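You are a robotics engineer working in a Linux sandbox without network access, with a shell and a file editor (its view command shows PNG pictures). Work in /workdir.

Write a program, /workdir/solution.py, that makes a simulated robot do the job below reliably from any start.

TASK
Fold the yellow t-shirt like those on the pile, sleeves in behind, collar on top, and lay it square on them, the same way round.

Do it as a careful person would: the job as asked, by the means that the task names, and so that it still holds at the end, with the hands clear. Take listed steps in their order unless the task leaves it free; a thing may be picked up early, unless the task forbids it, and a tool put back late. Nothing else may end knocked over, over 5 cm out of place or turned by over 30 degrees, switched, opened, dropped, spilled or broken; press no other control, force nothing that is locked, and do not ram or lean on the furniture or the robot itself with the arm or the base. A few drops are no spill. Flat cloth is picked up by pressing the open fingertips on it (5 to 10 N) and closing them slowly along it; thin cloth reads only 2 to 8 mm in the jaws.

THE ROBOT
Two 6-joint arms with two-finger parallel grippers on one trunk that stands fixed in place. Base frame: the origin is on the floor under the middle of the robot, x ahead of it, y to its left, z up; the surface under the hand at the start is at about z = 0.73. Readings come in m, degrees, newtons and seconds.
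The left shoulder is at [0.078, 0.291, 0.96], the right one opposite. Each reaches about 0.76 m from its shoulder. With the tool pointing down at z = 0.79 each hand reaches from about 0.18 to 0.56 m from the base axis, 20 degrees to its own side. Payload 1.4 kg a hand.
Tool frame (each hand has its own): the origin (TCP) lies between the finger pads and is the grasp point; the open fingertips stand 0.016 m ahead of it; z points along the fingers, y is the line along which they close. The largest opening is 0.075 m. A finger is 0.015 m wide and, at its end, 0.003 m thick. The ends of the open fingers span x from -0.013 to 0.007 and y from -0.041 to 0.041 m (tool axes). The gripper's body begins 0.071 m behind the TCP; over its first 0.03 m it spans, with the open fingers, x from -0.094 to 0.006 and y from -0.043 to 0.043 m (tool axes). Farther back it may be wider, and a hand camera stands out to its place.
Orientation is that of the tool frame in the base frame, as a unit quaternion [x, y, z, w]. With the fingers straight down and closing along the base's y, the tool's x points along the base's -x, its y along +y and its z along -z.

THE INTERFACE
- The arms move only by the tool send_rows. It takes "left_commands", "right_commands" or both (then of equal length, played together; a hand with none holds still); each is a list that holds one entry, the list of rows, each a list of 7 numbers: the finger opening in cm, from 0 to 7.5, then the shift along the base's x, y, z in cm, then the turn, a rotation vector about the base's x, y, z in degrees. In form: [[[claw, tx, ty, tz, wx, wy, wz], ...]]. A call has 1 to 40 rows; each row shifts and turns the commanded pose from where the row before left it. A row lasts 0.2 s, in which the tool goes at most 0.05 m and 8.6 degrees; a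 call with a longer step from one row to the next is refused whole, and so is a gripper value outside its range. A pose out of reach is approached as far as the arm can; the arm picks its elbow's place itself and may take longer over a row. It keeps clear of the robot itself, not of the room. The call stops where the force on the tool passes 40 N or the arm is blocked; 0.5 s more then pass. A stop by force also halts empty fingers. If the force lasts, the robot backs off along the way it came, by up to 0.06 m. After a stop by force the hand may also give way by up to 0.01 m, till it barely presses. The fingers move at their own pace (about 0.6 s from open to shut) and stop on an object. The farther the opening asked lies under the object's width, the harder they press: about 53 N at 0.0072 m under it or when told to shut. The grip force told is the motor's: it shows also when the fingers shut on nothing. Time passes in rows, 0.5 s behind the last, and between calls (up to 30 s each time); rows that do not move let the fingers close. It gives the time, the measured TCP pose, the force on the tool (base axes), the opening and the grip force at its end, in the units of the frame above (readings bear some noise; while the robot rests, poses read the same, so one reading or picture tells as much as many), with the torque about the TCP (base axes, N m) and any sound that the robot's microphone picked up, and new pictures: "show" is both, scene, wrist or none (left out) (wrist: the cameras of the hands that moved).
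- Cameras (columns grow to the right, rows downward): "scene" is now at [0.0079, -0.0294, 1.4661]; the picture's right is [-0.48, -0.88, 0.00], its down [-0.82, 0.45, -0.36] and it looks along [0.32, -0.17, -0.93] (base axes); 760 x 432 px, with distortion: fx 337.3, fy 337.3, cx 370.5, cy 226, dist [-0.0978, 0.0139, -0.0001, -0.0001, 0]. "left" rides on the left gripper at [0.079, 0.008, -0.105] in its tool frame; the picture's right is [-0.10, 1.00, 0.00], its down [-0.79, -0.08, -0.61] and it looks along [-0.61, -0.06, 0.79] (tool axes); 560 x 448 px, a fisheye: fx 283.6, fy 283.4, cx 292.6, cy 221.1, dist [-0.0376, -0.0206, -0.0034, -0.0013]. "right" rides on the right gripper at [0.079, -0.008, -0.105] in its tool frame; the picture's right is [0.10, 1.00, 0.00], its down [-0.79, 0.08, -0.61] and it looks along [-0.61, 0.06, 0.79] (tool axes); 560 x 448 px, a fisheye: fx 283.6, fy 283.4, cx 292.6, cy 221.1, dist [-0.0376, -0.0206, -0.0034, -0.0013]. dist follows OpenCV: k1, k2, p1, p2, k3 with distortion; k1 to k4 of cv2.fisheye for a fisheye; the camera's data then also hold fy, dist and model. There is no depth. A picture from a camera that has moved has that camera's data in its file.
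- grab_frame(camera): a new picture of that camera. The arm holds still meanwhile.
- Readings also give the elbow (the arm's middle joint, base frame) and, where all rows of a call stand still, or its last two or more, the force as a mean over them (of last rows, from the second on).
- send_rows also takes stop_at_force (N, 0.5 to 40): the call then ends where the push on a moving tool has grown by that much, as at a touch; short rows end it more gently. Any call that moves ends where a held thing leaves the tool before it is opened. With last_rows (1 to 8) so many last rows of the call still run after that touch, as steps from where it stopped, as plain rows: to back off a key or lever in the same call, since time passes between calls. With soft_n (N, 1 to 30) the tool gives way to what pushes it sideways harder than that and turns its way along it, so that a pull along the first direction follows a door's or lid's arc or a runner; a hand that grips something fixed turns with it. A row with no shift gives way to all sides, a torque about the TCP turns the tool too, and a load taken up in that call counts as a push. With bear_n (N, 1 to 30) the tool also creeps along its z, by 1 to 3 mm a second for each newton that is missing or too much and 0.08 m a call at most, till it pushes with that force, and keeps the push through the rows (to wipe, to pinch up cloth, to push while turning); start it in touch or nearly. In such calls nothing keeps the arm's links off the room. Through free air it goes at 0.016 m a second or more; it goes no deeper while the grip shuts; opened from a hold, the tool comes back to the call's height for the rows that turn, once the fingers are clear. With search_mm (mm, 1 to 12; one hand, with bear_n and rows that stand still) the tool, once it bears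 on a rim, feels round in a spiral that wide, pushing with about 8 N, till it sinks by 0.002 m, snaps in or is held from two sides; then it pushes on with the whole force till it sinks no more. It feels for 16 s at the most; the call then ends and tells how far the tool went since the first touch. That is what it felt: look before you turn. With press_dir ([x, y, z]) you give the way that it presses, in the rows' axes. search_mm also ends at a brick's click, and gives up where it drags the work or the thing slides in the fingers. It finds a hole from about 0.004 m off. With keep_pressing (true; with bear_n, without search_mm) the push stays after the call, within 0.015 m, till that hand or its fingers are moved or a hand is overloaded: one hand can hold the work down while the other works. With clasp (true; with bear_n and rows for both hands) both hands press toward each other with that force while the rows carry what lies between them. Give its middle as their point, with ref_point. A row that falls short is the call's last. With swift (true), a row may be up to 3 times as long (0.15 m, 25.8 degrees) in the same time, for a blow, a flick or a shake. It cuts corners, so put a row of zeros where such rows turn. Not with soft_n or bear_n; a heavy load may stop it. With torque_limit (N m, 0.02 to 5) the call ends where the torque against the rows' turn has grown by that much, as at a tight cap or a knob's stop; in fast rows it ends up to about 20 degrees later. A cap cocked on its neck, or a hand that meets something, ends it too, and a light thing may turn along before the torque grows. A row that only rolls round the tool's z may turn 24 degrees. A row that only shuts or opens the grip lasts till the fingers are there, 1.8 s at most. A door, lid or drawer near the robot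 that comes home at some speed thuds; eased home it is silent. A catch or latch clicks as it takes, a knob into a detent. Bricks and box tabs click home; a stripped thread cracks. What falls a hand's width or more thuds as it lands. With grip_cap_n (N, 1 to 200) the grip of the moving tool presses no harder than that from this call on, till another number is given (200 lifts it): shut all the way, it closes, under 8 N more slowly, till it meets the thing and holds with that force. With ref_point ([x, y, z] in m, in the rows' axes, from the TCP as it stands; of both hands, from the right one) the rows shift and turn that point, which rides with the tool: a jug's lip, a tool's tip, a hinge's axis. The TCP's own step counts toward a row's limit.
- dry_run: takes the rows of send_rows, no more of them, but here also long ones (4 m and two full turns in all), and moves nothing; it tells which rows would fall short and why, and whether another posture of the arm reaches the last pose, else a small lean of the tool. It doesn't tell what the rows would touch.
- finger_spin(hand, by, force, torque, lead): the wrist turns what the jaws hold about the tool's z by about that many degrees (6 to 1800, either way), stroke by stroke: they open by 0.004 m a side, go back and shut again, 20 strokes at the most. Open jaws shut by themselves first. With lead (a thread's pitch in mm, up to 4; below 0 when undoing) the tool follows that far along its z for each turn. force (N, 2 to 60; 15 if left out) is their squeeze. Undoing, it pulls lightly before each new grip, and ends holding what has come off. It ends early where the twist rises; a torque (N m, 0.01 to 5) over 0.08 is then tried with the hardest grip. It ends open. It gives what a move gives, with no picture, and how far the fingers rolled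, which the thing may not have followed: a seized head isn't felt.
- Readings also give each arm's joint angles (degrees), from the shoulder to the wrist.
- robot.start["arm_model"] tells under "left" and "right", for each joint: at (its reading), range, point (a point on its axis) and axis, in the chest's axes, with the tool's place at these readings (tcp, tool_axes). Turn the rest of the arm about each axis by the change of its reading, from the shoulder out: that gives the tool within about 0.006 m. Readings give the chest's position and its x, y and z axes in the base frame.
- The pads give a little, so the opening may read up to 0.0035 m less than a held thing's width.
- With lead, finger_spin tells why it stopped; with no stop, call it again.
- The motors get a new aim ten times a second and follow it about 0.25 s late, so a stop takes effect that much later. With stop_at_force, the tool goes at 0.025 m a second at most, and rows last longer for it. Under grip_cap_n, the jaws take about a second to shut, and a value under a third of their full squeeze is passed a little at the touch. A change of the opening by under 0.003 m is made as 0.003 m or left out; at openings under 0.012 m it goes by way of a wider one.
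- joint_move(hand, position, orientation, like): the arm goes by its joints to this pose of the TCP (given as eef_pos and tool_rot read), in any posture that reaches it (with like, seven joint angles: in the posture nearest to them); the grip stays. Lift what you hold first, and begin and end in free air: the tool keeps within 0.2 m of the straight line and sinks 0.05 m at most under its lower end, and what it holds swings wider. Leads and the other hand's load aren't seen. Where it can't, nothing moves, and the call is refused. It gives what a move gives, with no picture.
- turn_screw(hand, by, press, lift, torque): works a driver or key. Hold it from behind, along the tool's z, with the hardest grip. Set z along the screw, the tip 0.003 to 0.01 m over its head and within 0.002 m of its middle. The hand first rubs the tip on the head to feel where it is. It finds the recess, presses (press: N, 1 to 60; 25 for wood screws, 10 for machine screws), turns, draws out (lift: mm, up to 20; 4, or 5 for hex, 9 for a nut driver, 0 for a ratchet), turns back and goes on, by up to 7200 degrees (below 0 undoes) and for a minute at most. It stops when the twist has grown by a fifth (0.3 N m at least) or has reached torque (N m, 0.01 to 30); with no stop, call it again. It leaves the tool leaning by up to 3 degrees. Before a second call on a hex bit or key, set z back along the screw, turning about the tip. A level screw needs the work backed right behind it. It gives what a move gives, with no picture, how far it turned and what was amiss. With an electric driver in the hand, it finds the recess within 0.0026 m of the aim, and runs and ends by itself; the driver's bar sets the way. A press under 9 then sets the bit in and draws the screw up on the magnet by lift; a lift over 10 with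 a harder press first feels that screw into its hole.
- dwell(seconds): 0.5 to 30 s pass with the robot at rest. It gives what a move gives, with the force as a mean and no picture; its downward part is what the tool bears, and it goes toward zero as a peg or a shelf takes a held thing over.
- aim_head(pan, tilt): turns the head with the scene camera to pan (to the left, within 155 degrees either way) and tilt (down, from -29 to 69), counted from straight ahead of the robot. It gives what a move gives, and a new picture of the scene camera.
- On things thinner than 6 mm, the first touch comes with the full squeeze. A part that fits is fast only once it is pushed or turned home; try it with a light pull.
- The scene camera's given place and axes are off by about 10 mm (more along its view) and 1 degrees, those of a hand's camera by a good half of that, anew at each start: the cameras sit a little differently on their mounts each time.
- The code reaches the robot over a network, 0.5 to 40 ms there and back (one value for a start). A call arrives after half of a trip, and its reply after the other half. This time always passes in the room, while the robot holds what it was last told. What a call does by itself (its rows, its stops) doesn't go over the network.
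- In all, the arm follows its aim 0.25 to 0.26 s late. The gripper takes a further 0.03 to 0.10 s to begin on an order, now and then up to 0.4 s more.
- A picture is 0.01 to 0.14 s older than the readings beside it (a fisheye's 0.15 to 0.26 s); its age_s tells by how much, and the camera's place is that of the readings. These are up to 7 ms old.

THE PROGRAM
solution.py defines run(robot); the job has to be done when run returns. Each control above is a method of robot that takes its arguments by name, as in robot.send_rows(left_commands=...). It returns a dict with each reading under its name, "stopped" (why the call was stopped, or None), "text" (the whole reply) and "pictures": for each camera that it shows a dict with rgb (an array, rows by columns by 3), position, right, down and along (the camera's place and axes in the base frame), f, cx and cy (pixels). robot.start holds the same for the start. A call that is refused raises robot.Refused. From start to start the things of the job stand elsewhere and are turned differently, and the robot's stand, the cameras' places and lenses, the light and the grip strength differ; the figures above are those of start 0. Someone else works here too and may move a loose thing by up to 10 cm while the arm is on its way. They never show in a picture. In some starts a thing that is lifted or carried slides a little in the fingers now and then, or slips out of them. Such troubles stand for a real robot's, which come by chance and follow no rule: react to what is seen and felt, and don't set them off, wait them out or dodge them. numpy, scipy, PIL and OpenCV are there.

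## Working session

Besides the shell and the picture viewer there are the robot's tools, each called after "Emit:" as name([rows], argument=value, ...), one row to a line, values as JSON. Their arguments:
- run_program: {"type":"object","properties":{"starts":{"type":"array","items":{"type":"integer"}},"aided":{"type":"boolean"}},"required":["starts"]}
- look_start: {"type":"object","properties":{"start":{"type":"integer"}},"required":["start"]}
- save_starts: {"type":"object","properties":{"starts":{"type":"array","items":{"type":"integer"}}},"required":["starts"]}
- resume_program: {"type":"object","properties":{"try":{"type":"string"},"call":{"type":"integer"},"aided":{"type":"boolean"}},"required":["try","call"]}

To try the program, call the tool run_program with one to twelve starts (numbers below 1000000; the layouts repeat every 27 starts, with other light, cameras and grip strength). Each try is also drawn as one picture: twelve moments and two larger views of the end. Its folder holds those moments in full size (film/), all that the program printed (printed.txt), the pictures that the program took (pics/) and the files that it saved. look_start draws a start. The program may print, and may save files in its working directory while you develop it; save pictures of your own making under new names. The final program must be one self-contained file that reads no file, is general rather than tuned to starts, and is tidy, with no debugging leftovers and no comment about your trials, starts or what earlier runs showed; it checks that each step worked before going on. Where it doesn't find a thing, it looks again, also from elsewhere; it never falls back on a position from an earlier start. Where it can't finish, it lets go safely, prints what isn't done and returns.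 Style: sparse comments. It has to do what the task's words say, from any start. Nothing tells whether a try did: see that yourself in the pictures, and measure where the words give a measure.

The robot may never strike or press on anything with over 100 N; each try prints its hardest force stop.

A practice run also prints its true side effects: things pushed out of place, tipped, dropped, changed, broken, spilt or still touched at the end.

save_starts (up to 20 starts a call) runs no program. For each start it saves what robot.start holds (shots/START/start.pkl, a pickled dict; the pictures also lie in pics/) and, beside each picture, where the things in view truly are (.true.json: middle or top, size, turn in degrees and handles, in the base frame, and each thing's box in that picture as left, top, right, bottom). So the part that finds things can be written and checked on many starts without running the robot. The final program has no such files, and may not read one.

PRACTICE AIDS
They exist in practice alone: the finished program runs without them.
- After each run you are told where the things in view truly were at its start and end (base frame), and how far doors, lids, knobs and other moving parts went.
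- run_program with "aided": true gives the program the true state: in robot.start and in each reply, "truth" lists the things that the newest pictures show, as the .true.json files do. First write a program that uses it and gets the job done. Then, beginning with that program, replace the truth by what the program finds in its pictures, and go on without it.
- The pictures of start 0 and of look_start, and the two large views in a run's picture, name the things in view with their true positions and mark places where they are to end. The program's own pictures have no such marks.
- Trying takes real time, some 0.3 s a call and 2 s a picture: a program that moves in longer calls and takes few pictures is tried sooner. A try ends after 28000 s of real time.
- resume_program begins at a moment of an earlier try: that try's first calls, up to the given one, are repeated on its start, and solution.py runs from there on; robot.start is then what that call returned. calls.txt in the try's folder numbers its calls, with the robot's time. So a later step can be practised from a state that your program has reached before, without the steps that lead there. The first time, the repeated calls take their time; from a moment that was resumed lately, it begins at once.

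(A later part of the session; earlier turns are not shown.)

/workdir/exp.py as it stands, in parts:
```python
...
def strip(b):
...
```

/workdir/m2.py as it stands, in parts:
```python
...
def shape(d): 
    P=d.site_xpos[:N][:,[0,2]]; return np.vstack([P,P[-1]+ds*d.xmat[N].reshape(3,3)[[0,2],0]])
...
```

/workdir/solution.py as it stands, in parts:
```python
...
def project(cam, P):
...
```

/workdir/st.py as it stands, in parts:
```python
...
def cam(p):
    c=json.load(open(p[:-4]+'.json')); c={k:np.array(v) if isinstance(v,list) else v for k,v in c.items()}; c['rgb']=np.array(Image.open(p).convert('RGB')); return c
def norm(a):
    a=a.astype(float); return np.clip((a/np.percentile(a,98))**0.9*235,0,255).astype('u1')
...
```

Emit:
run_program(starts=[312,313,314,315,316,317,318,319,320,321,322,323])

```text
start 312: the program ran to its end; ended at 157 s after 52 calls; force stops 0; side effects: none; picture: runs/050_start312/film.png
truly, at the start (base frame, m): yellow t-shirt middle [0.461, 0.089, 0.732], its own corners (two of the hem, then the upper outer ends) [[0.258, 0.243, 0.732], [0.254, -0.058, 0.732], [0.558, -0.143, 0.733], [0.565, 0.317, 0.733]], the middle of its top edge [0.641, 0.086, 0.732], 100% lying open; checked towel middle [0.357, -0.341, 0.752], its own corners [[0.325, -0.235, 0.731], [0.284, -0.304, 0.731], [0.421, -0.458, 0.731], [0.436, -0.285, 0.737]], 22% lying open; folded yellow t-shirt middle [0.364, 0.475, 0.76], turned -88.0 degrees; folded yellow t-shirt middle [0.358, 0.48, 0.74], turned -91.0 degrees
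truly, at the end (base frame, m): yellow t-shirt middle [0.366, 0.453, 0.784], its own corners (two of the hem, then the upper outer ends) [[0.447, 0.502, 0.772], [0.442, 0.386, 0.772], [0.409, 0.472, 0.786], [0.38, 0.467, 0.783]], the middle of its top edge [0.454, 0.457, 0.775], 25% lying open; checked towel middle [0.357, -0.341, 0.752], its own corners [[0.325, -0.235, 0.731], [0.284, -0.304, 0.731], [0.421, -0.458, 0.731], [0.436, -0.285, 0.737]], 22% lying open; folded yellow t-shirt middle [0.365, 0.456, 0.76], turned -86.0 degrees; folded yellow t-shirt middle [0.359, 0.458, 0.74], turned -88.0 degrees; four-pot paint set middle [0.382, -0.6, 0.75], turned -90.0 degrees; teal tray middle [0.622, -0.36, 0.742], turned -90.0 degrees
truly, parts that move: door lever turns from 0 (shut) to 40 (open) degrees: -0 at the start, -0 to -0 on the way, -0 at the end

start 313: the program ran to its end; ended at 126 s after 46 calls; force stops 0; side effects: none; picture: runs/050_start313/film.png
truly, at the start (base frame, m): yellow t-shirt middle [0.466, -0.034, 0.732], its own corners (two of the hem, then the upper outer ends) [[0.271, 0.129, 0.732], [0.251, -0.171, 0.732], [0.551, -0.271, 0.733], [0.582, 0.188, 0.733]], the middle of its top edge [0.646, -0.047, 0.732], 100% lying open; checked towel middle [0.306, -0.491, 0.752], its own corners [[0.275, -0.385, 0.731], [0.234, -0.454, 0.731], [0.371, -0.609, 0.731], [0.386, -0.435, 0.737]], 22% lying open; folded yellow t-shirt middle [0.321, 0.321, 0.76], turned -82.0 degrees; folded yellow t-shirt middle [0.314, 0.328, 0.74], turned -85.0 degrees; teal tray middle [0.572, -0.51, 0.742], turned -90.0 degrees
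truly, at the end (base frame, m): yellow t-shirt middle [0.312, 0.322, 0.784], its own corners (two of the hem, then the upper outer ends) [[0.382, 0.364, 0.775], [0.387, 0.294, 0.777], [0.351, 0.328, 0.781], [0.345, 0.333, 0.795]], the middle of its top edge [0.41, 0.338, 0.772], 29% lying open; folded yellow t-shirt middle [0.321, 0.321, 0.76], turned -82.0 degrees; folded yellow t-shirt middle [0.314, 0.328, 0.74], turned -85.0 degrees; checked towel middle [0.306, -0.491, 0.752], its own corners [[0.275, -0.385, 0.731], [0.234, -0.454, 0.731], [0.371, -0.609, 0.731], [0.386, -0.435, 0.737]], 22% lying open

start 314: the program ran to its end; ended at 168 s after 55 calls; force stops 0; side effects: none; picture: runs/050_start314/film.png
truly, at the start (base frame, m): yellow t-shirt middle [0.472, 0.069, 0.732], its own corners (two of the hem, then the upper outer ends) [[0.259, 0.208, 0.732], [0.276, -0.093, 0.732], [0.586, -0.155, 0.733], [0.559, 0.305, 0.733]], the middle of its top edge [0.652, 0.079, 0.732], 100% lying open; folded yellow t-shirt middle [0.493, 0.47, 0.76], turned -100.0 degrees; folded yellow t-shirt middle [0.486, 0.476, 0.74], turned -103.0 degrees; checked towel middle [0.356, -0.392, 0.752], its own corners [[0.325, -0.285, 0.731], [0.284, -0.354, 0.731], [0.421, -0.509, 0.731], [0.436, -0.335, 0.737]], 22% lying open
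truly, at the end (base frame, m): yellow t-shirt middle [0.484, 0.45, 0.783], its own corners (two of the hem, then the upper outer ends) [[0.566, 0.472, 0.778], [0.566, 0.422, 0.778], [0.516, 0.488, 0.78], [0.519, 0.424, 0.784]], the middle of its top edge [0.579, 0.431, 0.772], 27% lying open; checked towel middle [0.356, -0.392, 0.752], its own corners [[0.325, -0.285, 0.731], [0.284, -0.354, 0.731], [0.421, -0.509, 0.731], [0.436, -0.335, 0.737]], 22% lying open; folded yellow t-shirt middle [0.49, 0.443, 0.76], turned -95.0 degrees; folded yellow t-shirt middle [0.484, 0.445, 0.74], turned -96.0 degrees

start 315: the program ran to its end; ended at 124 s after 46 calls; force stops 0; side effects: none; picture: runs/050_start315/film.png
truly, at the start (base frame, m): yellow t-shirt middle [0.462, -0.008, 0.732], its own corners (two of the hem, then the upper outer ends) [[0.253, 0.136, 0.732], [0.261, -0.165, 0.732], [0.569, -0.235, 0.733], [0.556, 0.225, 0.733]], the middle of its top edge [0.642, -0.003, 0.732], 100% lying open; checked towel middle [0.306, -0.441, 0.752], its own corners [[0.275, -0.335, 0.731], [0.234, -0.404, 0.731], [0.371, -0.559, 0.731], [0.386, -0.385, 0.737]], 22% lying open; folded yellow t-shirt middle [0.347, 0.38, 0.76], turned -74.0 degrees; folded yellow t-shirt middle [0.339, 0.387, 0.74], turned -77.0 degrees; teal tray middle [0.572, -0.46, 0.742], turned -90.0 degrees
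truly, at the end (base frame, m): yellow t-shirt middle [0.337, 0.374, 0.783], its own corners (two of the hem, then the upper outer ends) [[0.407, 0.425, 0.772], [0.402, 0.346, 0.78], [0.378, 0.41, 0.781], [0.38, 0.357, 0.776]], the middle of its top edge [0.436, 0.402, 0.772], 29% lying open; folded yellow t-shirt middle [0.347, 0.379, 0.76], turned -74.0 degrees; folded yellow t-shirt middle [0.339, 0.386, 0.74], turned -77.0 degrees; checked towel middle [0.306, -0.441, 0.752], its own corners [[0.275, -0.335, 0.731], [0.234, -0.404, 0.731], [0.371, -0.559, 0.731], [0.386, -0.385, 0.737]], 22% lying open
truly, parts that move: door lever turns from 0 (shut) to 40 (open) degrees: -0 at the start, -0 to -0 on the way, -0 at the end

start 316: the program ran to its end; ended at 145 s after 52 calls; force stops 0; side effects: none; picture: runs/050_start316/film.png
truly, at the start (base frame, m): yellow t-shirt middle [0.409, 0.01, 0.732], its own corners (two of the hem, then the upper outer ends) [[0.198, 0.152, 0.732], [0.21, -0.149, 0.732], [0.519, -0.216, 0.733], [0.501, 0.244, 0.733]], the middle of its top edge [0.589, 0.017, 0.732], 100% lying open; checked towel middle [0.256, -0.441, 0.752], its own corners [[0.225, -0.335, 0.731], [0.184, -0.404, 0.731], [0.321, -0.559, 0.731], [0.336, -0.385, 0.737]], 22% lying open; folded yellow t-shirt middle [0.468, 0.353, 0.76], turned -84.0 degrees; folded yellow t-shirt middle [0.462, 0.359, 0.74], turned -86.0 degrees; teal tray middle [0.522, -0.46, 0.742], turned -90.0 degrees
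truly, at the end (base frame, m): yellow t-shirt middle [0.456, 0.319, 0.785], its own corners (two of the hem, then the upper outer ends) [[0.519, 0.36, 0.774], [0.521, 0.278, 0.78], [0.497, 0.326, 0.778], [0.522, 0.304, 0.775]], the middle of its top edge [0.559, 0.311, 0.772], 29% lying open; checked towel middle [0.256, -0.441, 0.752], its own corners [[0.225, -0.335, 0.731], [0.184, -0.404, 0.731], [0.321, -0.559, 0.731], [0.336, -0.385, 0.737]], 22% lying open; folded yellow t-shirt middle [0.469, 0.321, 0.76], turned -91.0 degrees; folded yellow t-shirt middle [0.463, 0.325, 0.74], turned -94.0 degrees; teal tray middle [0.522, -0.46, 0.742], turned -90.0 degrees; second window handle middle [0.679, -0.244, 1.327], turned to 0.0 degrees (shut 0.0, open 90.0)
truly, parts that move: second window handle turns from 0 (shut) to 90 (open) degrees: 0 at the start, 0 to 0 on the way, 0 at the end

start 317: the program ran to its end; ended at 128 s after 47 calls; force stops 0; side effects: none; picture: runs/050_start317/film.png
truly, at the start (base frame, m): yellow t-shirt middle [0.406, -0.05, 0.732], its own corners (two of the hem, then the upper outer ends) [[0.213, 0.116, 0.732], [0.19, -0.184, 0.732], [0.489, -0.287, 0.733], [0.524, 0.172, 0.733]], the middle of its top edge [0.585, -0.063, 0.732], 100% lying open; checked towel middle [0.256, -0.491, 0.752], its own corners [[0.225, -0.385, 0.731], [0.184, -0.454, 0.731], [0.321, -0.609, 0.731], [0.336, -0.435, 0.737]], 22% lying open; teal tray middle [0.522, -0.51, 0.742], turned -90.0 degrees; folded yellow t-shirt middle [0.316, 0.335, 0.76], turned -79.0 degrees; folded yellow t-shirt middle [0.309, 0.341, 0.74], turned -81.0 degrees
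truly, at the end (base frame, m): yellow t-shirt middle [0.31, 0.332, 0.783], its own corners (two of the hem, then the upper outer ends) [[0.384, 0.403, 0.777], [0.38, 0.297, 0.778], [0.36, 0.376, 0.783], [0.355, 0.296, 0.779]], the middle of its top edge [0.412, 0.35, 0.772], 28% lying open; folded yellow t-shirt middle [0.317, 0.334, 0.76], turned -79.0 degrees; folded yellow t-shirt middle [0.31, 0.34, 0.74], turned -81.0 degrees; checked towel middle [0.256, -0.491, 0.752], its own corners [[0.225, -0.385, 0.731], [0.184, -0.454, 0.731], [0.321, -0.609, 0.731], [0.336, -0.435, 0.737]], 22% lying open; teal tray middle [0.522, -0.51, 0.742], turned -90.0 degrees
truly, parts that move: second window handle turns from 0 (shut) to 90 (open) degrees: 0 at the start, 0 to 0 on the way, 0 at the end; door lever turns from 0 (shut) to 40 (open) degrees: -0 at the start, -0 to -0 on the way, -0 at the end

start 318: the program ran to its end; ended at 123 s after 46 calls; force stops 0; side effects: none; picture: runs/050_start318/film.png
truly, at the start (base frame, m): yellow t-shirt middle [0.4, -0.119, 0.732], its own corners (two of the hem, then the upper outer ends) [[0.227, 0.068, 0.732], [0.17, -0.228, 0.733], [0.455, -0.364, 0.733], [0.543, 0.088, 0.733]], the middle of its top edge [0.576, -0.154, 0.732], 100% lying open; folded yellow t-shirt middle [0.376, 0.265, 0.76], turned -63.0 degrees; folded yellow t-shirt middle [0.367, 0.268, 0.74], turned -66.0 degrees; checked towel middle [0.256, -0.541, 0.752], its own corners [[0.225, -0.435, 0.731], [0.184, -0.504, 0.731], [0.321, -0.659, 0.731], [0.336, -0.485, 0.737]], 22% lying open; teal tray middle [0.522, -0.56, 0.742], turned -90.0 degrees
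truly, at the end (base frame, m): yellow t-shirt middle [0.362, 0.261, 0.784], its own corners (two of the hem, then the upper outer ends) [[0.388, 0.357, 0.777], [0.437, 0.253, 0.776], [0.39, 0.3, 0.785], [0.399, 0.307, 0.782]], the middle of its top edge [0.463, 0.302, 0.772], 30% lying open; folded yellow t-shirt middle [0.376, 0.265, 0.76], turned -63.0 degrees; folded yellow t-shirt middle [0.367, 0.268, 0.74], turned -66.0 degrees; checked towel middle [0.256, -0.541, 0.752], its own corners [[0.225, -0.435, 0.731], [0.184, -0.504, 0.731], [0.321, -0.659, 0.731], [0.336, -0.485, 0.737]], 22% lying open

start 319: the program ran to its end; ended at 157 s after 52 calls; force stops 0; side effects: none; picture: runs/050_start319/film.png
truly, at the start (base frame, m): yellow t-shirt middle [0.494, -0.13, 0.732], its own corners (two of the hem, then the upper outer ends) [[0.302, 0.037, 0.732], [0.277, -0.263, 0.732], [0.576, -0.367, 0.733], [0.613, 0.092, 0.733]], the middle of its top edge [0.673, -0.144, 0.732], 100% lying open; folded yellow t-shirt middle [0.511, 0.274, 0.76], turned -58.0 degrees; folded yellow t-shirt middle [0.501, 0.273, 0.74], turned -60.0 degrees; checked towel middle [0.356, -0.542, 0.752], its own corners [[0.325, -0.435, 0.731], [0.284, -0.504, 0.731], [0.421, -0.659, 0.731], [0.436, -0.485, 0.737]], 22% lying open
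truly, at the end (base frame, m): yellow t-shirt middle [0.514, 0.264, 0.783], its own corners (two of the hem, then the upper outer ends) [[0.583, 0.329, 0.775], [0.594, 0.238, 0.781], [0.571, 0.315, 0.781], [0.552, 0.282, 0.776]], the middle of its top edge [0.598, 0.325, 0.772], 29% lying open; folded yellow t-shirt middle [0.521, 0.264, 0.76], turned -65.0 degrees; folded yellow t-shirt middle [0.515, 0.265, 0.74], turned -69.0 degrees; checked towel middle [0.356, -0.542, 0.752], its own corners [[0.325, -0.435, 0.731], [0.284, -0.504, 0.731], [0.421, -0.659, 0.731], [0.436, -0.485, 0.737]], 22% lying open; door lever middle [0.089, 0.622, 1.021], turned to -0.0 degrees (shut 0.0, open 40.0)
truly, parts that move: door lever turns from 0 (shut) to 40 (open) degrees: -0 at the start, -0 to -0 on the way, -0 at the end

start 320: the program ran to its end; ended at 130 s after 46 calls; force stops 0; side effects: none; picture: runs/050_start320/film.png
truly, at the start (base frame, m): yellow t-shirt middle [0.424, -0.065, 0.732], its own corners (two of the hem, then the upper outer ends) [[0.209, 0.071, 0.732], [0.23, -0.23, 0.732], [0.541, -0.287, 0.733], [0.508, 0.172, 0.733]], the middle of its top edge [0.603, -0.052, 0.732], 100% lying open; checked towel middle [0.256, -0.491, 0.752], its own corners [[0.225, -0.385, 0.731], [0.184, -0.454, 0.731], [0.321, -0.609, 0.731], [0.336, -0.435, 0.737]], 22% lying open; folded yellow t-shirt middle [0.396, 0.335, 0.76], turned -92.0 degrees; folded yellow t-shirt middle [0.39, 0.339, 0.74], turned -95.0 degrees; teal tray middle [0.522, -0.51, 0.742], turned -90.0 degrees
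truly, at the end (base frame, m): yellow t-shirt middle [0.389, 0.338, 0.783], its own corners (two of the hem, then the upper outer ends) [[0.457, 0.383, 0.78], [0.45, 0.309, 0.78], [0.427, 0.335, 0.775], [0.417, 0.346, 0.786]], the middle of its top edge [0.494, 0.326, 0.772], 30% lying open; folded yellow t-shirt middle [0.396, 0.335, 0.76], turned -92.0 degrees; checked towel middle [0.256, -0.491, 0.752], its own corners [[0.225, -0.385, 0.731], [0.184, -0.454, 0.731], [0.321, -0.609, 0.731], [0.336, -0.435, 0.737]], 22% lying open; folded yellow t-shirt middle [0.39, 0.339, 0.74], turned -95.0 degrees; second window handle middle [0.678, -0.294, 1.327], turned to 0.0 degrees (shut 0.0, open 90.0); teal tray middle [0.522, -0.51, 0.742], turned -90.0 degrees
truly, parts that move: second window handle turns from 0 (shut) to 90 (open) degrees: 0 at the start, 0 to 0 on the way, 0 at the end

start 321: the program ran to its end; ended at 235 s after 77 calls; force stops 0; side effects: none; picture: runs/050_start321/film.png
truly, at the start (base frame, m): yellow t-shirt middle [0.424, 0.062, 0.732], its own corners (two of the hem, then the upper outer ends) [[0.242, 0.24, 0.732], [0.2, -0.058, 0.732], [0.491, -0.18, 0.733], [0.556, 0.276, 0.733]], the middle of its top edge [0.602, 0.037, 0.732], 100% lying open; folded yellow t-shirt middle [0.551, 0.469, 0.76], turned -88.0 degrees; folded yellow t-shirt middle [0.545, 0.473, 0.74], turned -90.0 degrees; checked towel middle [0.306, -0.391, 0.752], its own corners [[0.275, -0.285, 0.731], [0.234, -0.354, 0.731], [0.371, -0.509, 0.731], [0.386, -0.335, 0.737]], 22% lying open
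truly, at the end (base frame, m): yellow t-shirt middle [0.534, 0.428, 0.786], its own corners (two of the hem, then the upper outer ends) [[0.609, 0.448, 0.776], [0.62, 0.432, 0.78], [0.575, 0.444, 0.786], [0.565, 0.421, 0.788]], the middle of its top edge [0.635, 0.426, 0.784], 25% lying open; checked towel middle [0.306, -0.391, 0.752], its own corners [[0.275, -0.285, 0.731], [0.234, -0.354, 0.731], [0.371, -0.509, 0.731], [0.386, -0.335, 0.737]], 22% lying open; folded yellow t-shirt middle [0.547, 0.439, 0.76], turned -83.0 degrees; folded yellow t-shirt middle [0.543, 0.44, 0.74], turned -86.0 degrees; teal tray middle [0.572, -0.41, 0.742], turned -90.0 degrees; second window handle middle [0.729, -0.194, 1.327], turned to 0.0 degrees (shut 0.0, open 90.0)
truly, parts that move: second window handle turns from 0 (shut) to 90 (open) degrees: 0 at the start, 0 to 0 on the way, 0 at the end

start 322: the program ran to its end; ended at 143 s after 49 calls; force stops 0; side effects: none; picture: runs/050_start322/film.png
truly, at the start (base frame, m): yellow t-shirt middle [0.394, 0.031, 0.732], its own corners (two of the hem, then the upper outer ends) [[0.166, 0.144, 0.732], [0.217, -0.152, 0.732], [0.532, -0.179, 0.733], [0.454, 0.275, 0.733]], the middle of its top edge [0.571, 0.061, 0.732], 100% lying open; checked towel middle [0.256, -0.391, 0.752], its own corners [[0.225, -0.285, 0.731], [0.184, -0.354, 0.731], [0.321, -0.509, 0.731], [0.336, -0.335, 0.737]], 22% lying open; folded yellow t-shirt middle [0.331, 0.464, 0.76], turned -102.0 degrees; folded yellow t-shirt middle [0.323, 0.47, 0.74], turned -104.0 degrees
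truly, at the end (base frame, m): yellow t-shirt middle [0.309, 0.431, 0.785], its own corners (two of the hem, then the upper outer ends) [[0.397, 0.447, 0.78], [0.356, 0.376, 0.78], [0.355, 0.426, 0.778], [0.346, 0.385, 0.784]], the middle of its top edge [0.411, 0.402, 0.772], 29% lying open; folded yellow t-shirt middle [0.32, 0.438, 0.76], turned -103.0 degrees; checked towel middle [0.256, -0.391, 0.752], its own corners [[0.225, -0.285, 0.731], [0.184, -0.354, 0.731], [0.321, -0.509, 0.731], [0.336, -0.335, 0.737]], 22% lying open; folded yellow t-shirt middle [0.313, 0.443, 0.74], turned -105.0 degrees; teal tray middle [0.522, -0.41, 0.742], turned -90.0 degrees

start 323: the program ran to its end; ended at 129 s after 46 calls; force stops 0; side effects: none; picture: runs/050_start323/film.png
truly, at the start (base frame, m): yellow t-shirt middle [0.406, -0.012, 0.732], its own corners (two of the hem, then the upper outer ends) [[0.201, 0.139, 0.732], [0.201, -0.162, 0.732], [0.506, -0.243, 0.733], [0.507, 0.218, 0.733]], the middle of its top edge [0.586, -0.013, 0.732], 100% lying open; checked towel middle [0.256, -0.441, 0.752], its own corners [[0.225, -0.335, 0.731], [0.184, -0.404, 0.731], [0.321, -0.559, 0.731], [0.336, -0.385, 0.737]], 22% lying open; folded yellow t-shirt middle [0.273, 0.429, 0.76], turned -83.0 degrees; folded yellow t-shirt middle [0.266, 0.435, 0.74], turned -86.0 degrees; teal tray middle [0.522, -0.46, 0.742], turned -90.0 degrees
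truly, at the end (base frame, m): yellow t-shirt middle [0.261, 0.421, 0.785], its own corners (two of the hem, then the upper outer ends) [[0.334, 0.457, 0.772], [0.334, 0.366, 0.775], [0.305, 0.427, 0.787], [0.288, 0.452, 0.784]], the middle of its top edge [0.364, 0.434, 0.772], 27% lying open; folded yellow t-shirt middle [0.273, 0.428, 0.76], turned -84.0 degrees; folded yellow t-shirt middle [0.266, 0.435, 0.74], turned -86.0 degrees; checked towel middle [0.256, -0.441, 0.752], its own corners [[0.225, -0.335, 0.731], [0.184, -0.404, 0.731], [0.321, -0.559, 0.731], [0.336, -0.385, 0.737]], 22% lying open; teal tray middle [0.522, -0.46, 0.742], turned -90.0 degrees
```

```bash
cd /workdir && cat > T050.txt <<'E'
312 0.366 0.453 0.454 0.457 0.365 0.456 -86 0.359 0.458 -88 0.364 0.475 -88
313 0.312 0.322 0.41 0.338 0.321 0.321 -82 0.314 0.328 -85 0.321 0.321 -82
314 0.484 0.45 0.579 0.431 0.49 0.443 -95 0.484 0.445 -96 0.493 0.47 -100
315 0.337 0.374 0.436 0.402 0.347 0.379 -74 0.339 0.386 -77 0.347 0.38 -74
316 0.456 0.319 0.559 0.311 0.469 0.321 -91 0.463 0.325 -94 0.468 0.353 -84
317 0.31 0.332 0.412 0.35 0.317 0.334 -79 0.31 0.34 -81 0.316 0.335 -79
318 0.362 0.261 0.463 0.302 0.376 0.265 -63 0.367 0.268 -66 0.376 0.265 -63
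319 0.514 0.264 0.598 0.325 0.521 0.264 -65 0.515 0.265 -69 0.511 0.274 -58
320 0.389 0.338 0.494 0.326 0.396 0.335 -92 0.39 0.339 -95 0.396 0.335 -92
321 0.534 0.428 0.635 0.426 0.547 0.439 -83 0.543 0.44 -86 0.551 0.469 -88
322 0.309 0.431 0.411 0.402 0.32 0.438 -103 0.313 0.443 -105 0.331 0.464 -102
323 0.261 0.421 0.364 0.434 0.273 0.428 -84 0.266 0.435 -86 0.273 0.429 -83
E
python3 fin.py 050; for s in $(seq 312 323); do echo "$s: $(cat runs/050_start$s/printed.txt | head -5)"; done
```

```text
312 centre    1   -3  neck   89   -5  axis   -1 deg | vs lower    7   -5 | pile moved  19 mm   2 deg
313 centre   -9    2  neck   90    4  axis    1 deg | vs lower   -3   -6 | pile moved   0 mm   0 deg
314 centre   -7    6  neck   90   -4  axis   -6 deg | vs lower   -1    5 | pile moved  27 mm   5 deg
315 centre  -11   -2  neck   92   -2  axis   -0 deg | vs lower   -5  -11 | pile moved   1 mm   0 deg
316 centre  -13   -2  neck   90   -8  axis   -3 deg | vs lower   -7   -6 | pile moved  32 mm  -7 deg
317 centre   -7   -1  neck   96   -2  axis   -1 deg | vs lower   -1   -8 | pile moved   1 mm   0 deg
318 centre  -14    3  neck   94   -7  axis   -5 deg | vs lower   -7   -4 | pile moved   0 mm   0 deg
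319 centre   -6    3  neck   96   23  axis   11 deg | vs lower   -1   -1 | pile moved  14 mm  -7 deg
320 centre   -7    3  neck   98   -6  axis   -5 deg | vs lower   -1   -1 | pile moved   0 mm   0 deg
321 centre  -14   -9  neck   86  -24  axis   -8 deg | vs lower  -10  -11 | pile moved  30 mm   5 deg
322 centre   -9   -9  neck   97  -15  axis   -3 deg | vs lower   -1  -13 | pile moved  28 mm  -1 deg
323 centre  -13   -6  neck   91   -4  axis    1 deg | vs lower   -6  -14 | pile moved   1 mm  -1 deg
312: 
313: 
314: 
315: 
316: 
317: 
318: 
319: 
320: 
321: 
322: 
323: 
```

View /workdir/v/a.png

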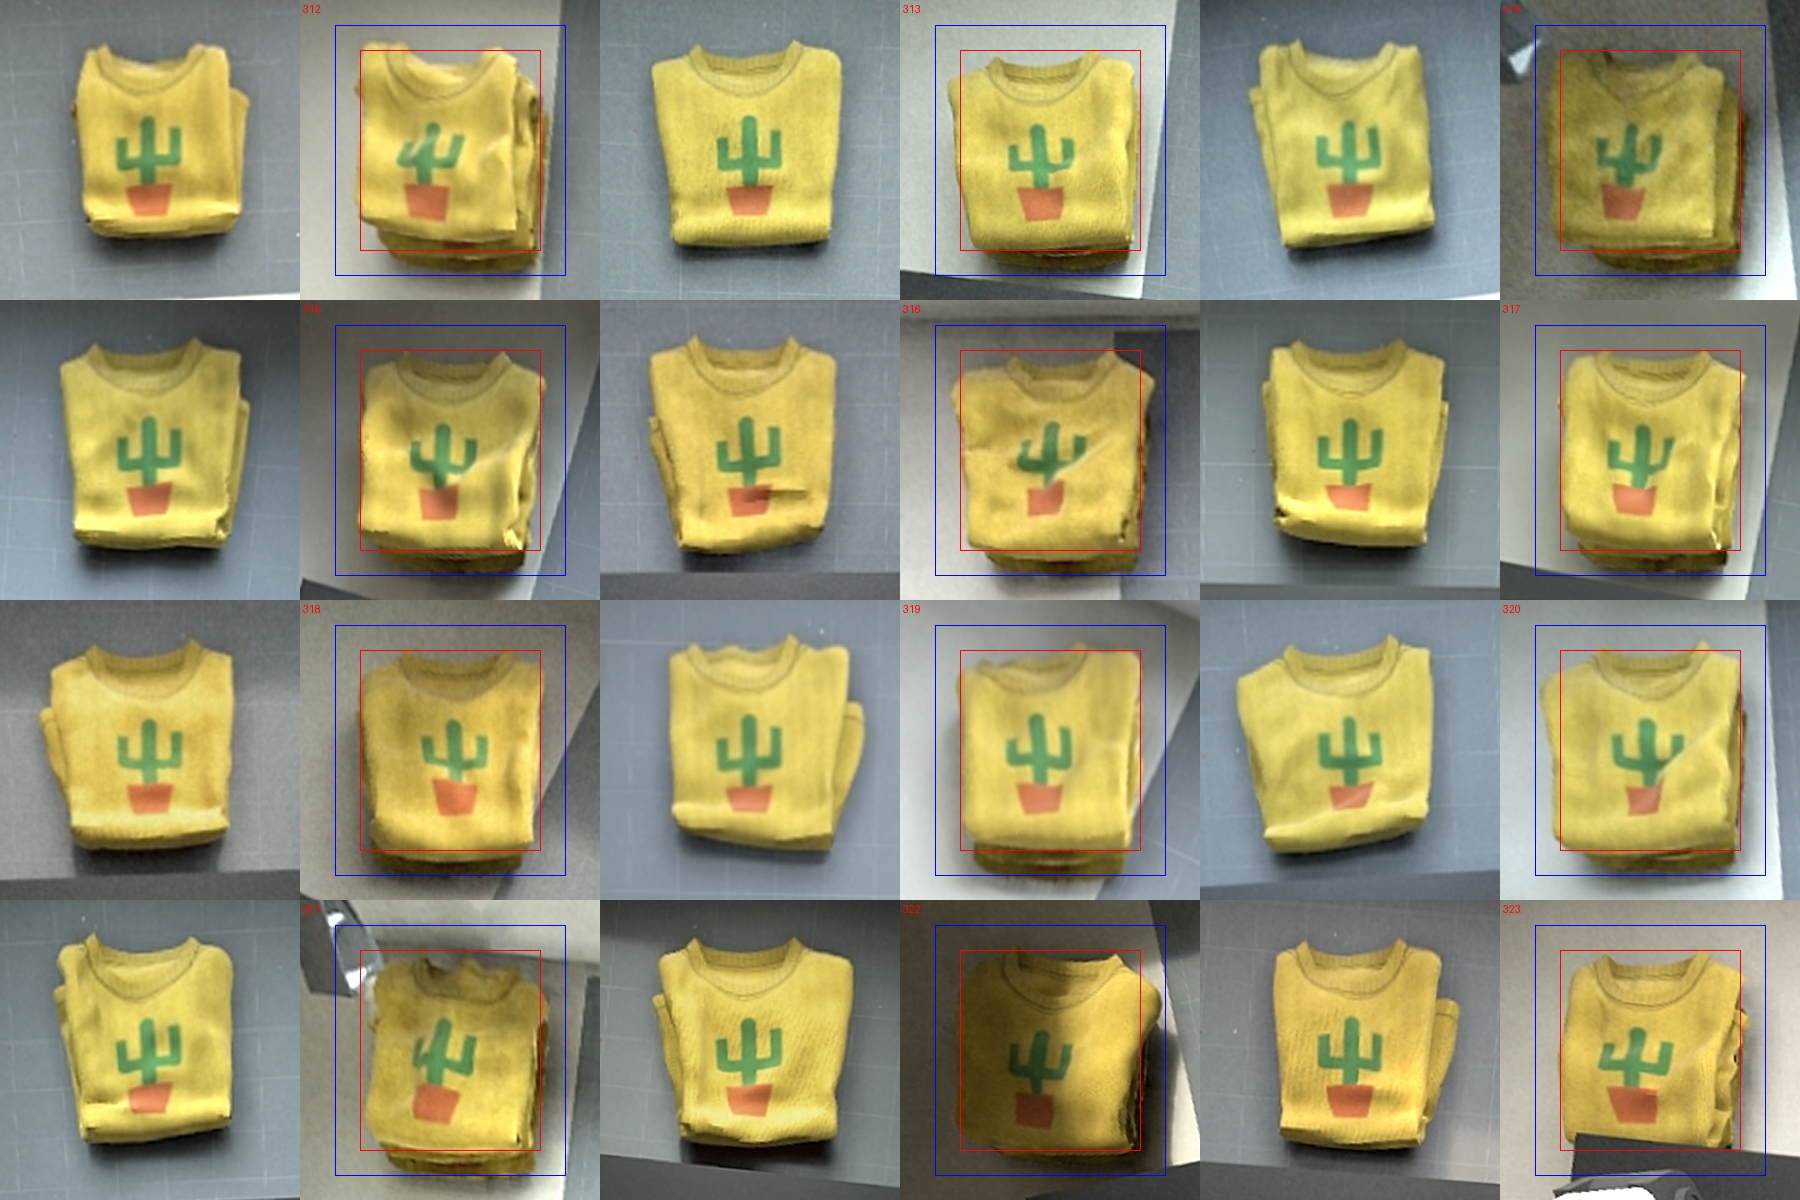

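```bash
cd /workdir && ls runs/050_start321 runs/050_start321/film && cat runs/050_start321/calls.txt | cut -c1-150
```

```text
runs/050_start321:
calls.txt
film
film.png
pics
printed.txt
solution.py

runs/050_start321/film:
00_0s.png
01_10s.png
02_27s.png
03_42s.png
04_64s.png
05_81s.png
06_91s.png
07_127s.png
08_150s.png
09_183s.png
10_218s.png
11_235s.png
1 1.2 s aim_head
2 3.1 s send_rows
3 7.7 s send_rows
4 10.3 s send_rows
5 11.3 s send_rows
6 12.6 s send_rows
7 15.5 s send_rows
8 18.3 s send_rows
9 19.9 s send_rows
10 21.3 s send_rows
11 23.4 s send_rows
12 27.2 s send_rows
13 31.1 s send_rows
14 33.5 s send_rows
15 36.2 s send_rows
16 39.4 s send_rows
17 40.3 s send_rows
18 41.6 s send_rows
19 48.9 s send_rows
20 51.3 s send_rows
21 52.5 s send_rows
22 53.8 s send_rows
23 56.4 s send_rows
24 59.8 s send_rows
25 63.6 s send_rows
26 65.9 s send_rows
27 68.6 s send_rows
28 72.4 s send_rows
29 74.1 s send_rows
30 77.4 s send_rows
31 81.5 s send_rows
32 85.9 s send_rows
33 88.0 s send_rows
34 91.3 s send_rows
35 117.6 s send_rows
36 124.5 s send_rows
37 127.4 s send_rows
38 133.4 s send_rows
39 134.8 s send_rows
40 139.7 s send_rows
41 141.7 s send_rows
42 142.6 s send_rows
43 145.2 s send_rows
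44 146.8 s send_rows
45 148.5 s send_rows
46 150.3 s send_rows
47 151.2 s send_rows
48 152.3 s send_rows
49 153.6 s send_rows
50 154.3 s send_rows
51 156.5 s send_rows
52 158.6 s send_rows
53 165.2 s send_rows
54 166.7 s send_rows
55 172.7 s send_rows
56 174.8 s send_rows
57 175.7 s send_rows
58 176.8 s send_rows
59 177.7 s send_rows
60 178.9 s send_rows
61 181.1 s send_rows
62 183.2 s send_rows
63 189.4 s send_rows
64 190.8 s send_rows
65 195.1 s send_rows
66 197.1 s send_rows
67 198.0 s send_rows
68 200.6 s send_rows
69 202.2 s send_rows
70 204.6 s send_rows
71 210.6 s send_rows
72 213.2 s send_rows
73 218.1 s send_rows
74 221.7 s send_rows
75 225.7 s send_rows
76 232.0 s send_rows
77 235.1 s send_rows
```

View /workdir/runs/050_start321/film.png

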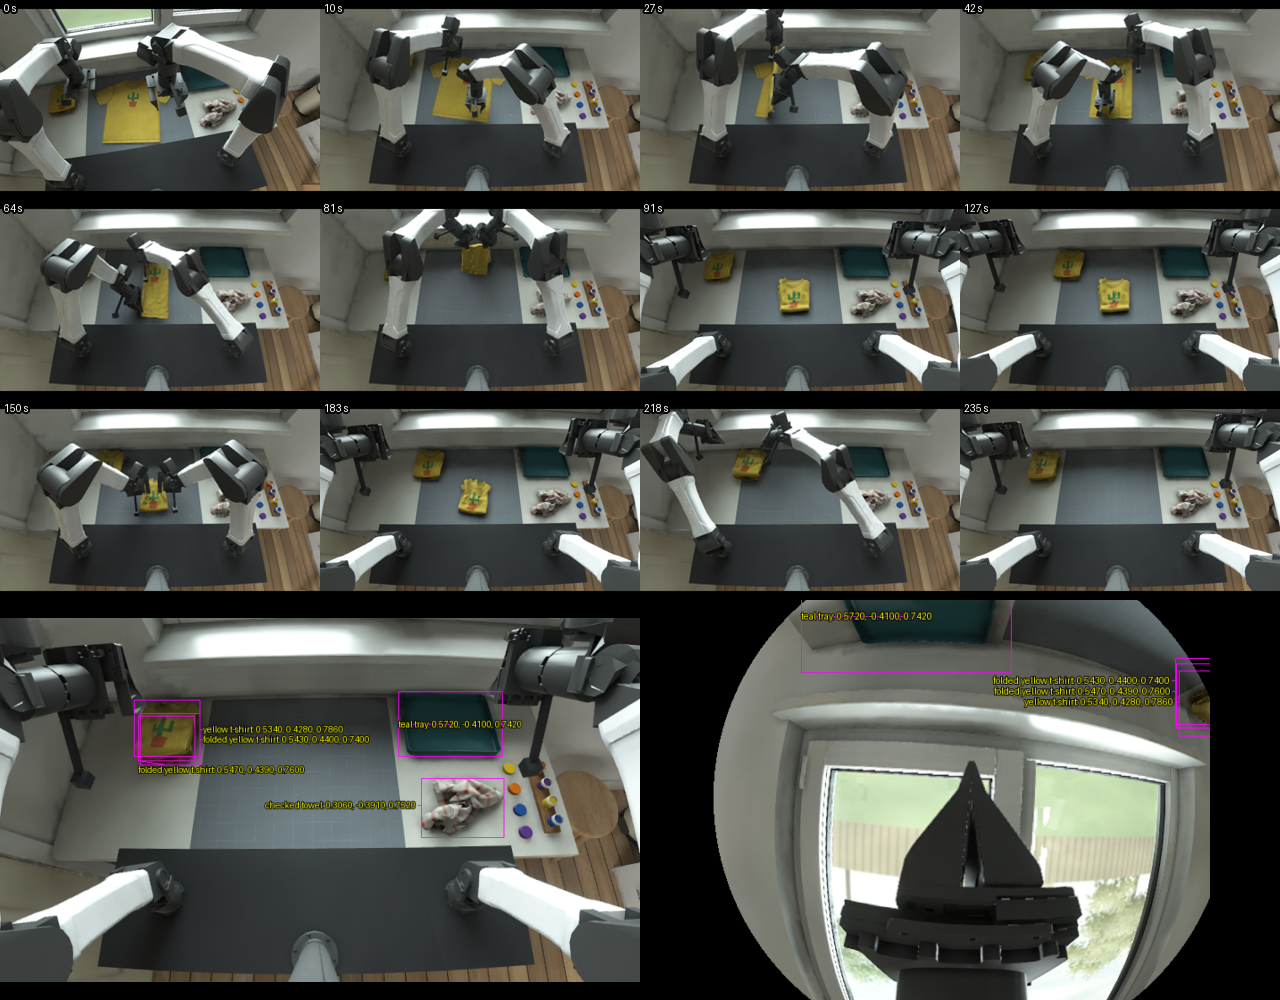

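```bash
cd /workdir && cat st.py; ls runs/050_start321/pics | grep png | tr '\n' ' '
```

```text
import sys,glob,json,pickle,numpy as np,cv2,lib
from PIL import Image,ImageDraw
import solution as So
def cam(p):
    c=json.load(open(p[:-4]+'.json')); c={k:np.array(v) if isinstance(v,list) else v for k,v in c.items()}; c['rgb']=np.array(Image.open(p).convert('RGB')); return c
def norm(a):
    a=a.astype(float); return np.clip((a/np.percentile(a,98))**0.9*235,0,255).astype('u1')
def top(c,F,z,U=(-0.29,0.15),Vv=(-0.17,0.17),res=0.0011):
    U,V=np.meshgrid(np.arange(U[1],U[0],-res),np.arange(Vv[1],Vv[0],-res),indexing='ij'); P=F.origin+U[...,None]*F.e+V[...,None]*F.n; P[...,2]=z
    px=So.project(c,P).astype('f4'); return cv2.remap(np.ascontiguousarray(c['rgb']),px[...,0],px[...,1],cv2.INTER_CUBIC)
if __name__=='__main__':
  S=sys.argv[1].split(','); W=Image.new('RGB',(310*6,400*((len(S)+1)//2)))
  for i,r in enumerate(S):
    run,s=r.split('_'); P=sorted(glob.glob(f'runs/0{run}_start{s}/pics/*_scene.png'))
    class R: start=pickle.load(open('shots/0/start.pkl','rb'))
    j=So.Job(R); j.scene=cam(P[2]); j.survey()
    for k,p in enumerate(P[3:6]):
        j.scene=cam(p); m=j.find(j.view(0.008)); c=dict(j.scene,position=j.scene['position']+j.eye)
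        im=Image.fromarray(norm(top(c,m,0.738))); D=ImageDraw.Draw(im); D.text((3,3),r+' '+p[-13:-10],fill='red')
        for v in (-0.09,0.09): D.line([(0.17-v)/0.0011,0,(0.17-v)/0.0011,400],fill='red')
        W.paste(im,((i%2*3+k)*310,i//2*400))
  W.save('v/a.png')
000_left.png 000_right.png 000_scene.png 001_scene.png 002_scene.png 003_left.png 003_right.png 004_left.png 004_right.png 010_left.png 010_right.png 020_scene.png 021_left.png 021_right.png 027_left.png 027_right.png 036_scene.png 037_left.png 037_right.png 046_scene.png 047_left.png 051_scene.png 052_left.png 052_right.png 055_left.png 055_right.png 069_scene.png 070_left.png 070_right.png 072_left.png 072_right.png 080_scene.png 081_left.png 081_right.png 083_left.png 083_right.png 089_scene.png 094_scene.png 097_scene.png 
```

```bash
cd /workdir && cat > ev.py <<'E'
import sys,glob,json,numpy as np,cv2
from PIL import Image,ImageDraw
import solution as So
from st import cam,norm
run=sys.argv[1]; S=sys.argv[2].split(',')
T={l.split()[0]:np.array(l.split()[1:],float) for l in open(f'T{run}.txt') if l.strip()}
n=450; W=Image.new('RGB',(4*n,n*((len(S)+1)//2)))
for i,s in enumerate(S):
    x=T[s]; P=sorted(glob.glob(f'runs/{run}_start{s}/pics/*_scene.png'))
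    for k,p in enumerate(P[-1:]):
        c=cam(p); px=So.project(c,np.array([[x[4],x[5],0.78]]))[0]; r=62
        a=cv2.getRectSubPix(c['rgb'],(2*r,2*r),(float(px[0]),float(px[1]))); a=cv2.resize(a,(n,n),interpolation=cv2.INTER_CUBIC)
        im=Image.fromarray(norm(a)); ImageDraw.Draw(im).text((3,3),s,fill='red'); W.paste(im,((i%2*2)*n,i//2*n))
    f=sorted(glob.glob(f'runs/{run}_start{s}/film/*.png'))[-1]; b=np.array(Image.open(f).convert('RGB'))
    k=b.shape[1]/c['rgb'].shape[1]
    a=cv2.getRectSubPix(b,(int(2*r*k),int(2*r*k)),(float(px[0]*k),float(px[1]*k))); a=cv2.resize(a,(n,n),interpolation=cv2.INTER_CUBIC)
    W.paste(Image.fromarray(norm(a)),((i%2*2+1)*n,i//2*n))
W.save('v/b.png')
E
python3 ev.py 050 312,314,319,321,322,323
```

```text
(no output)
```

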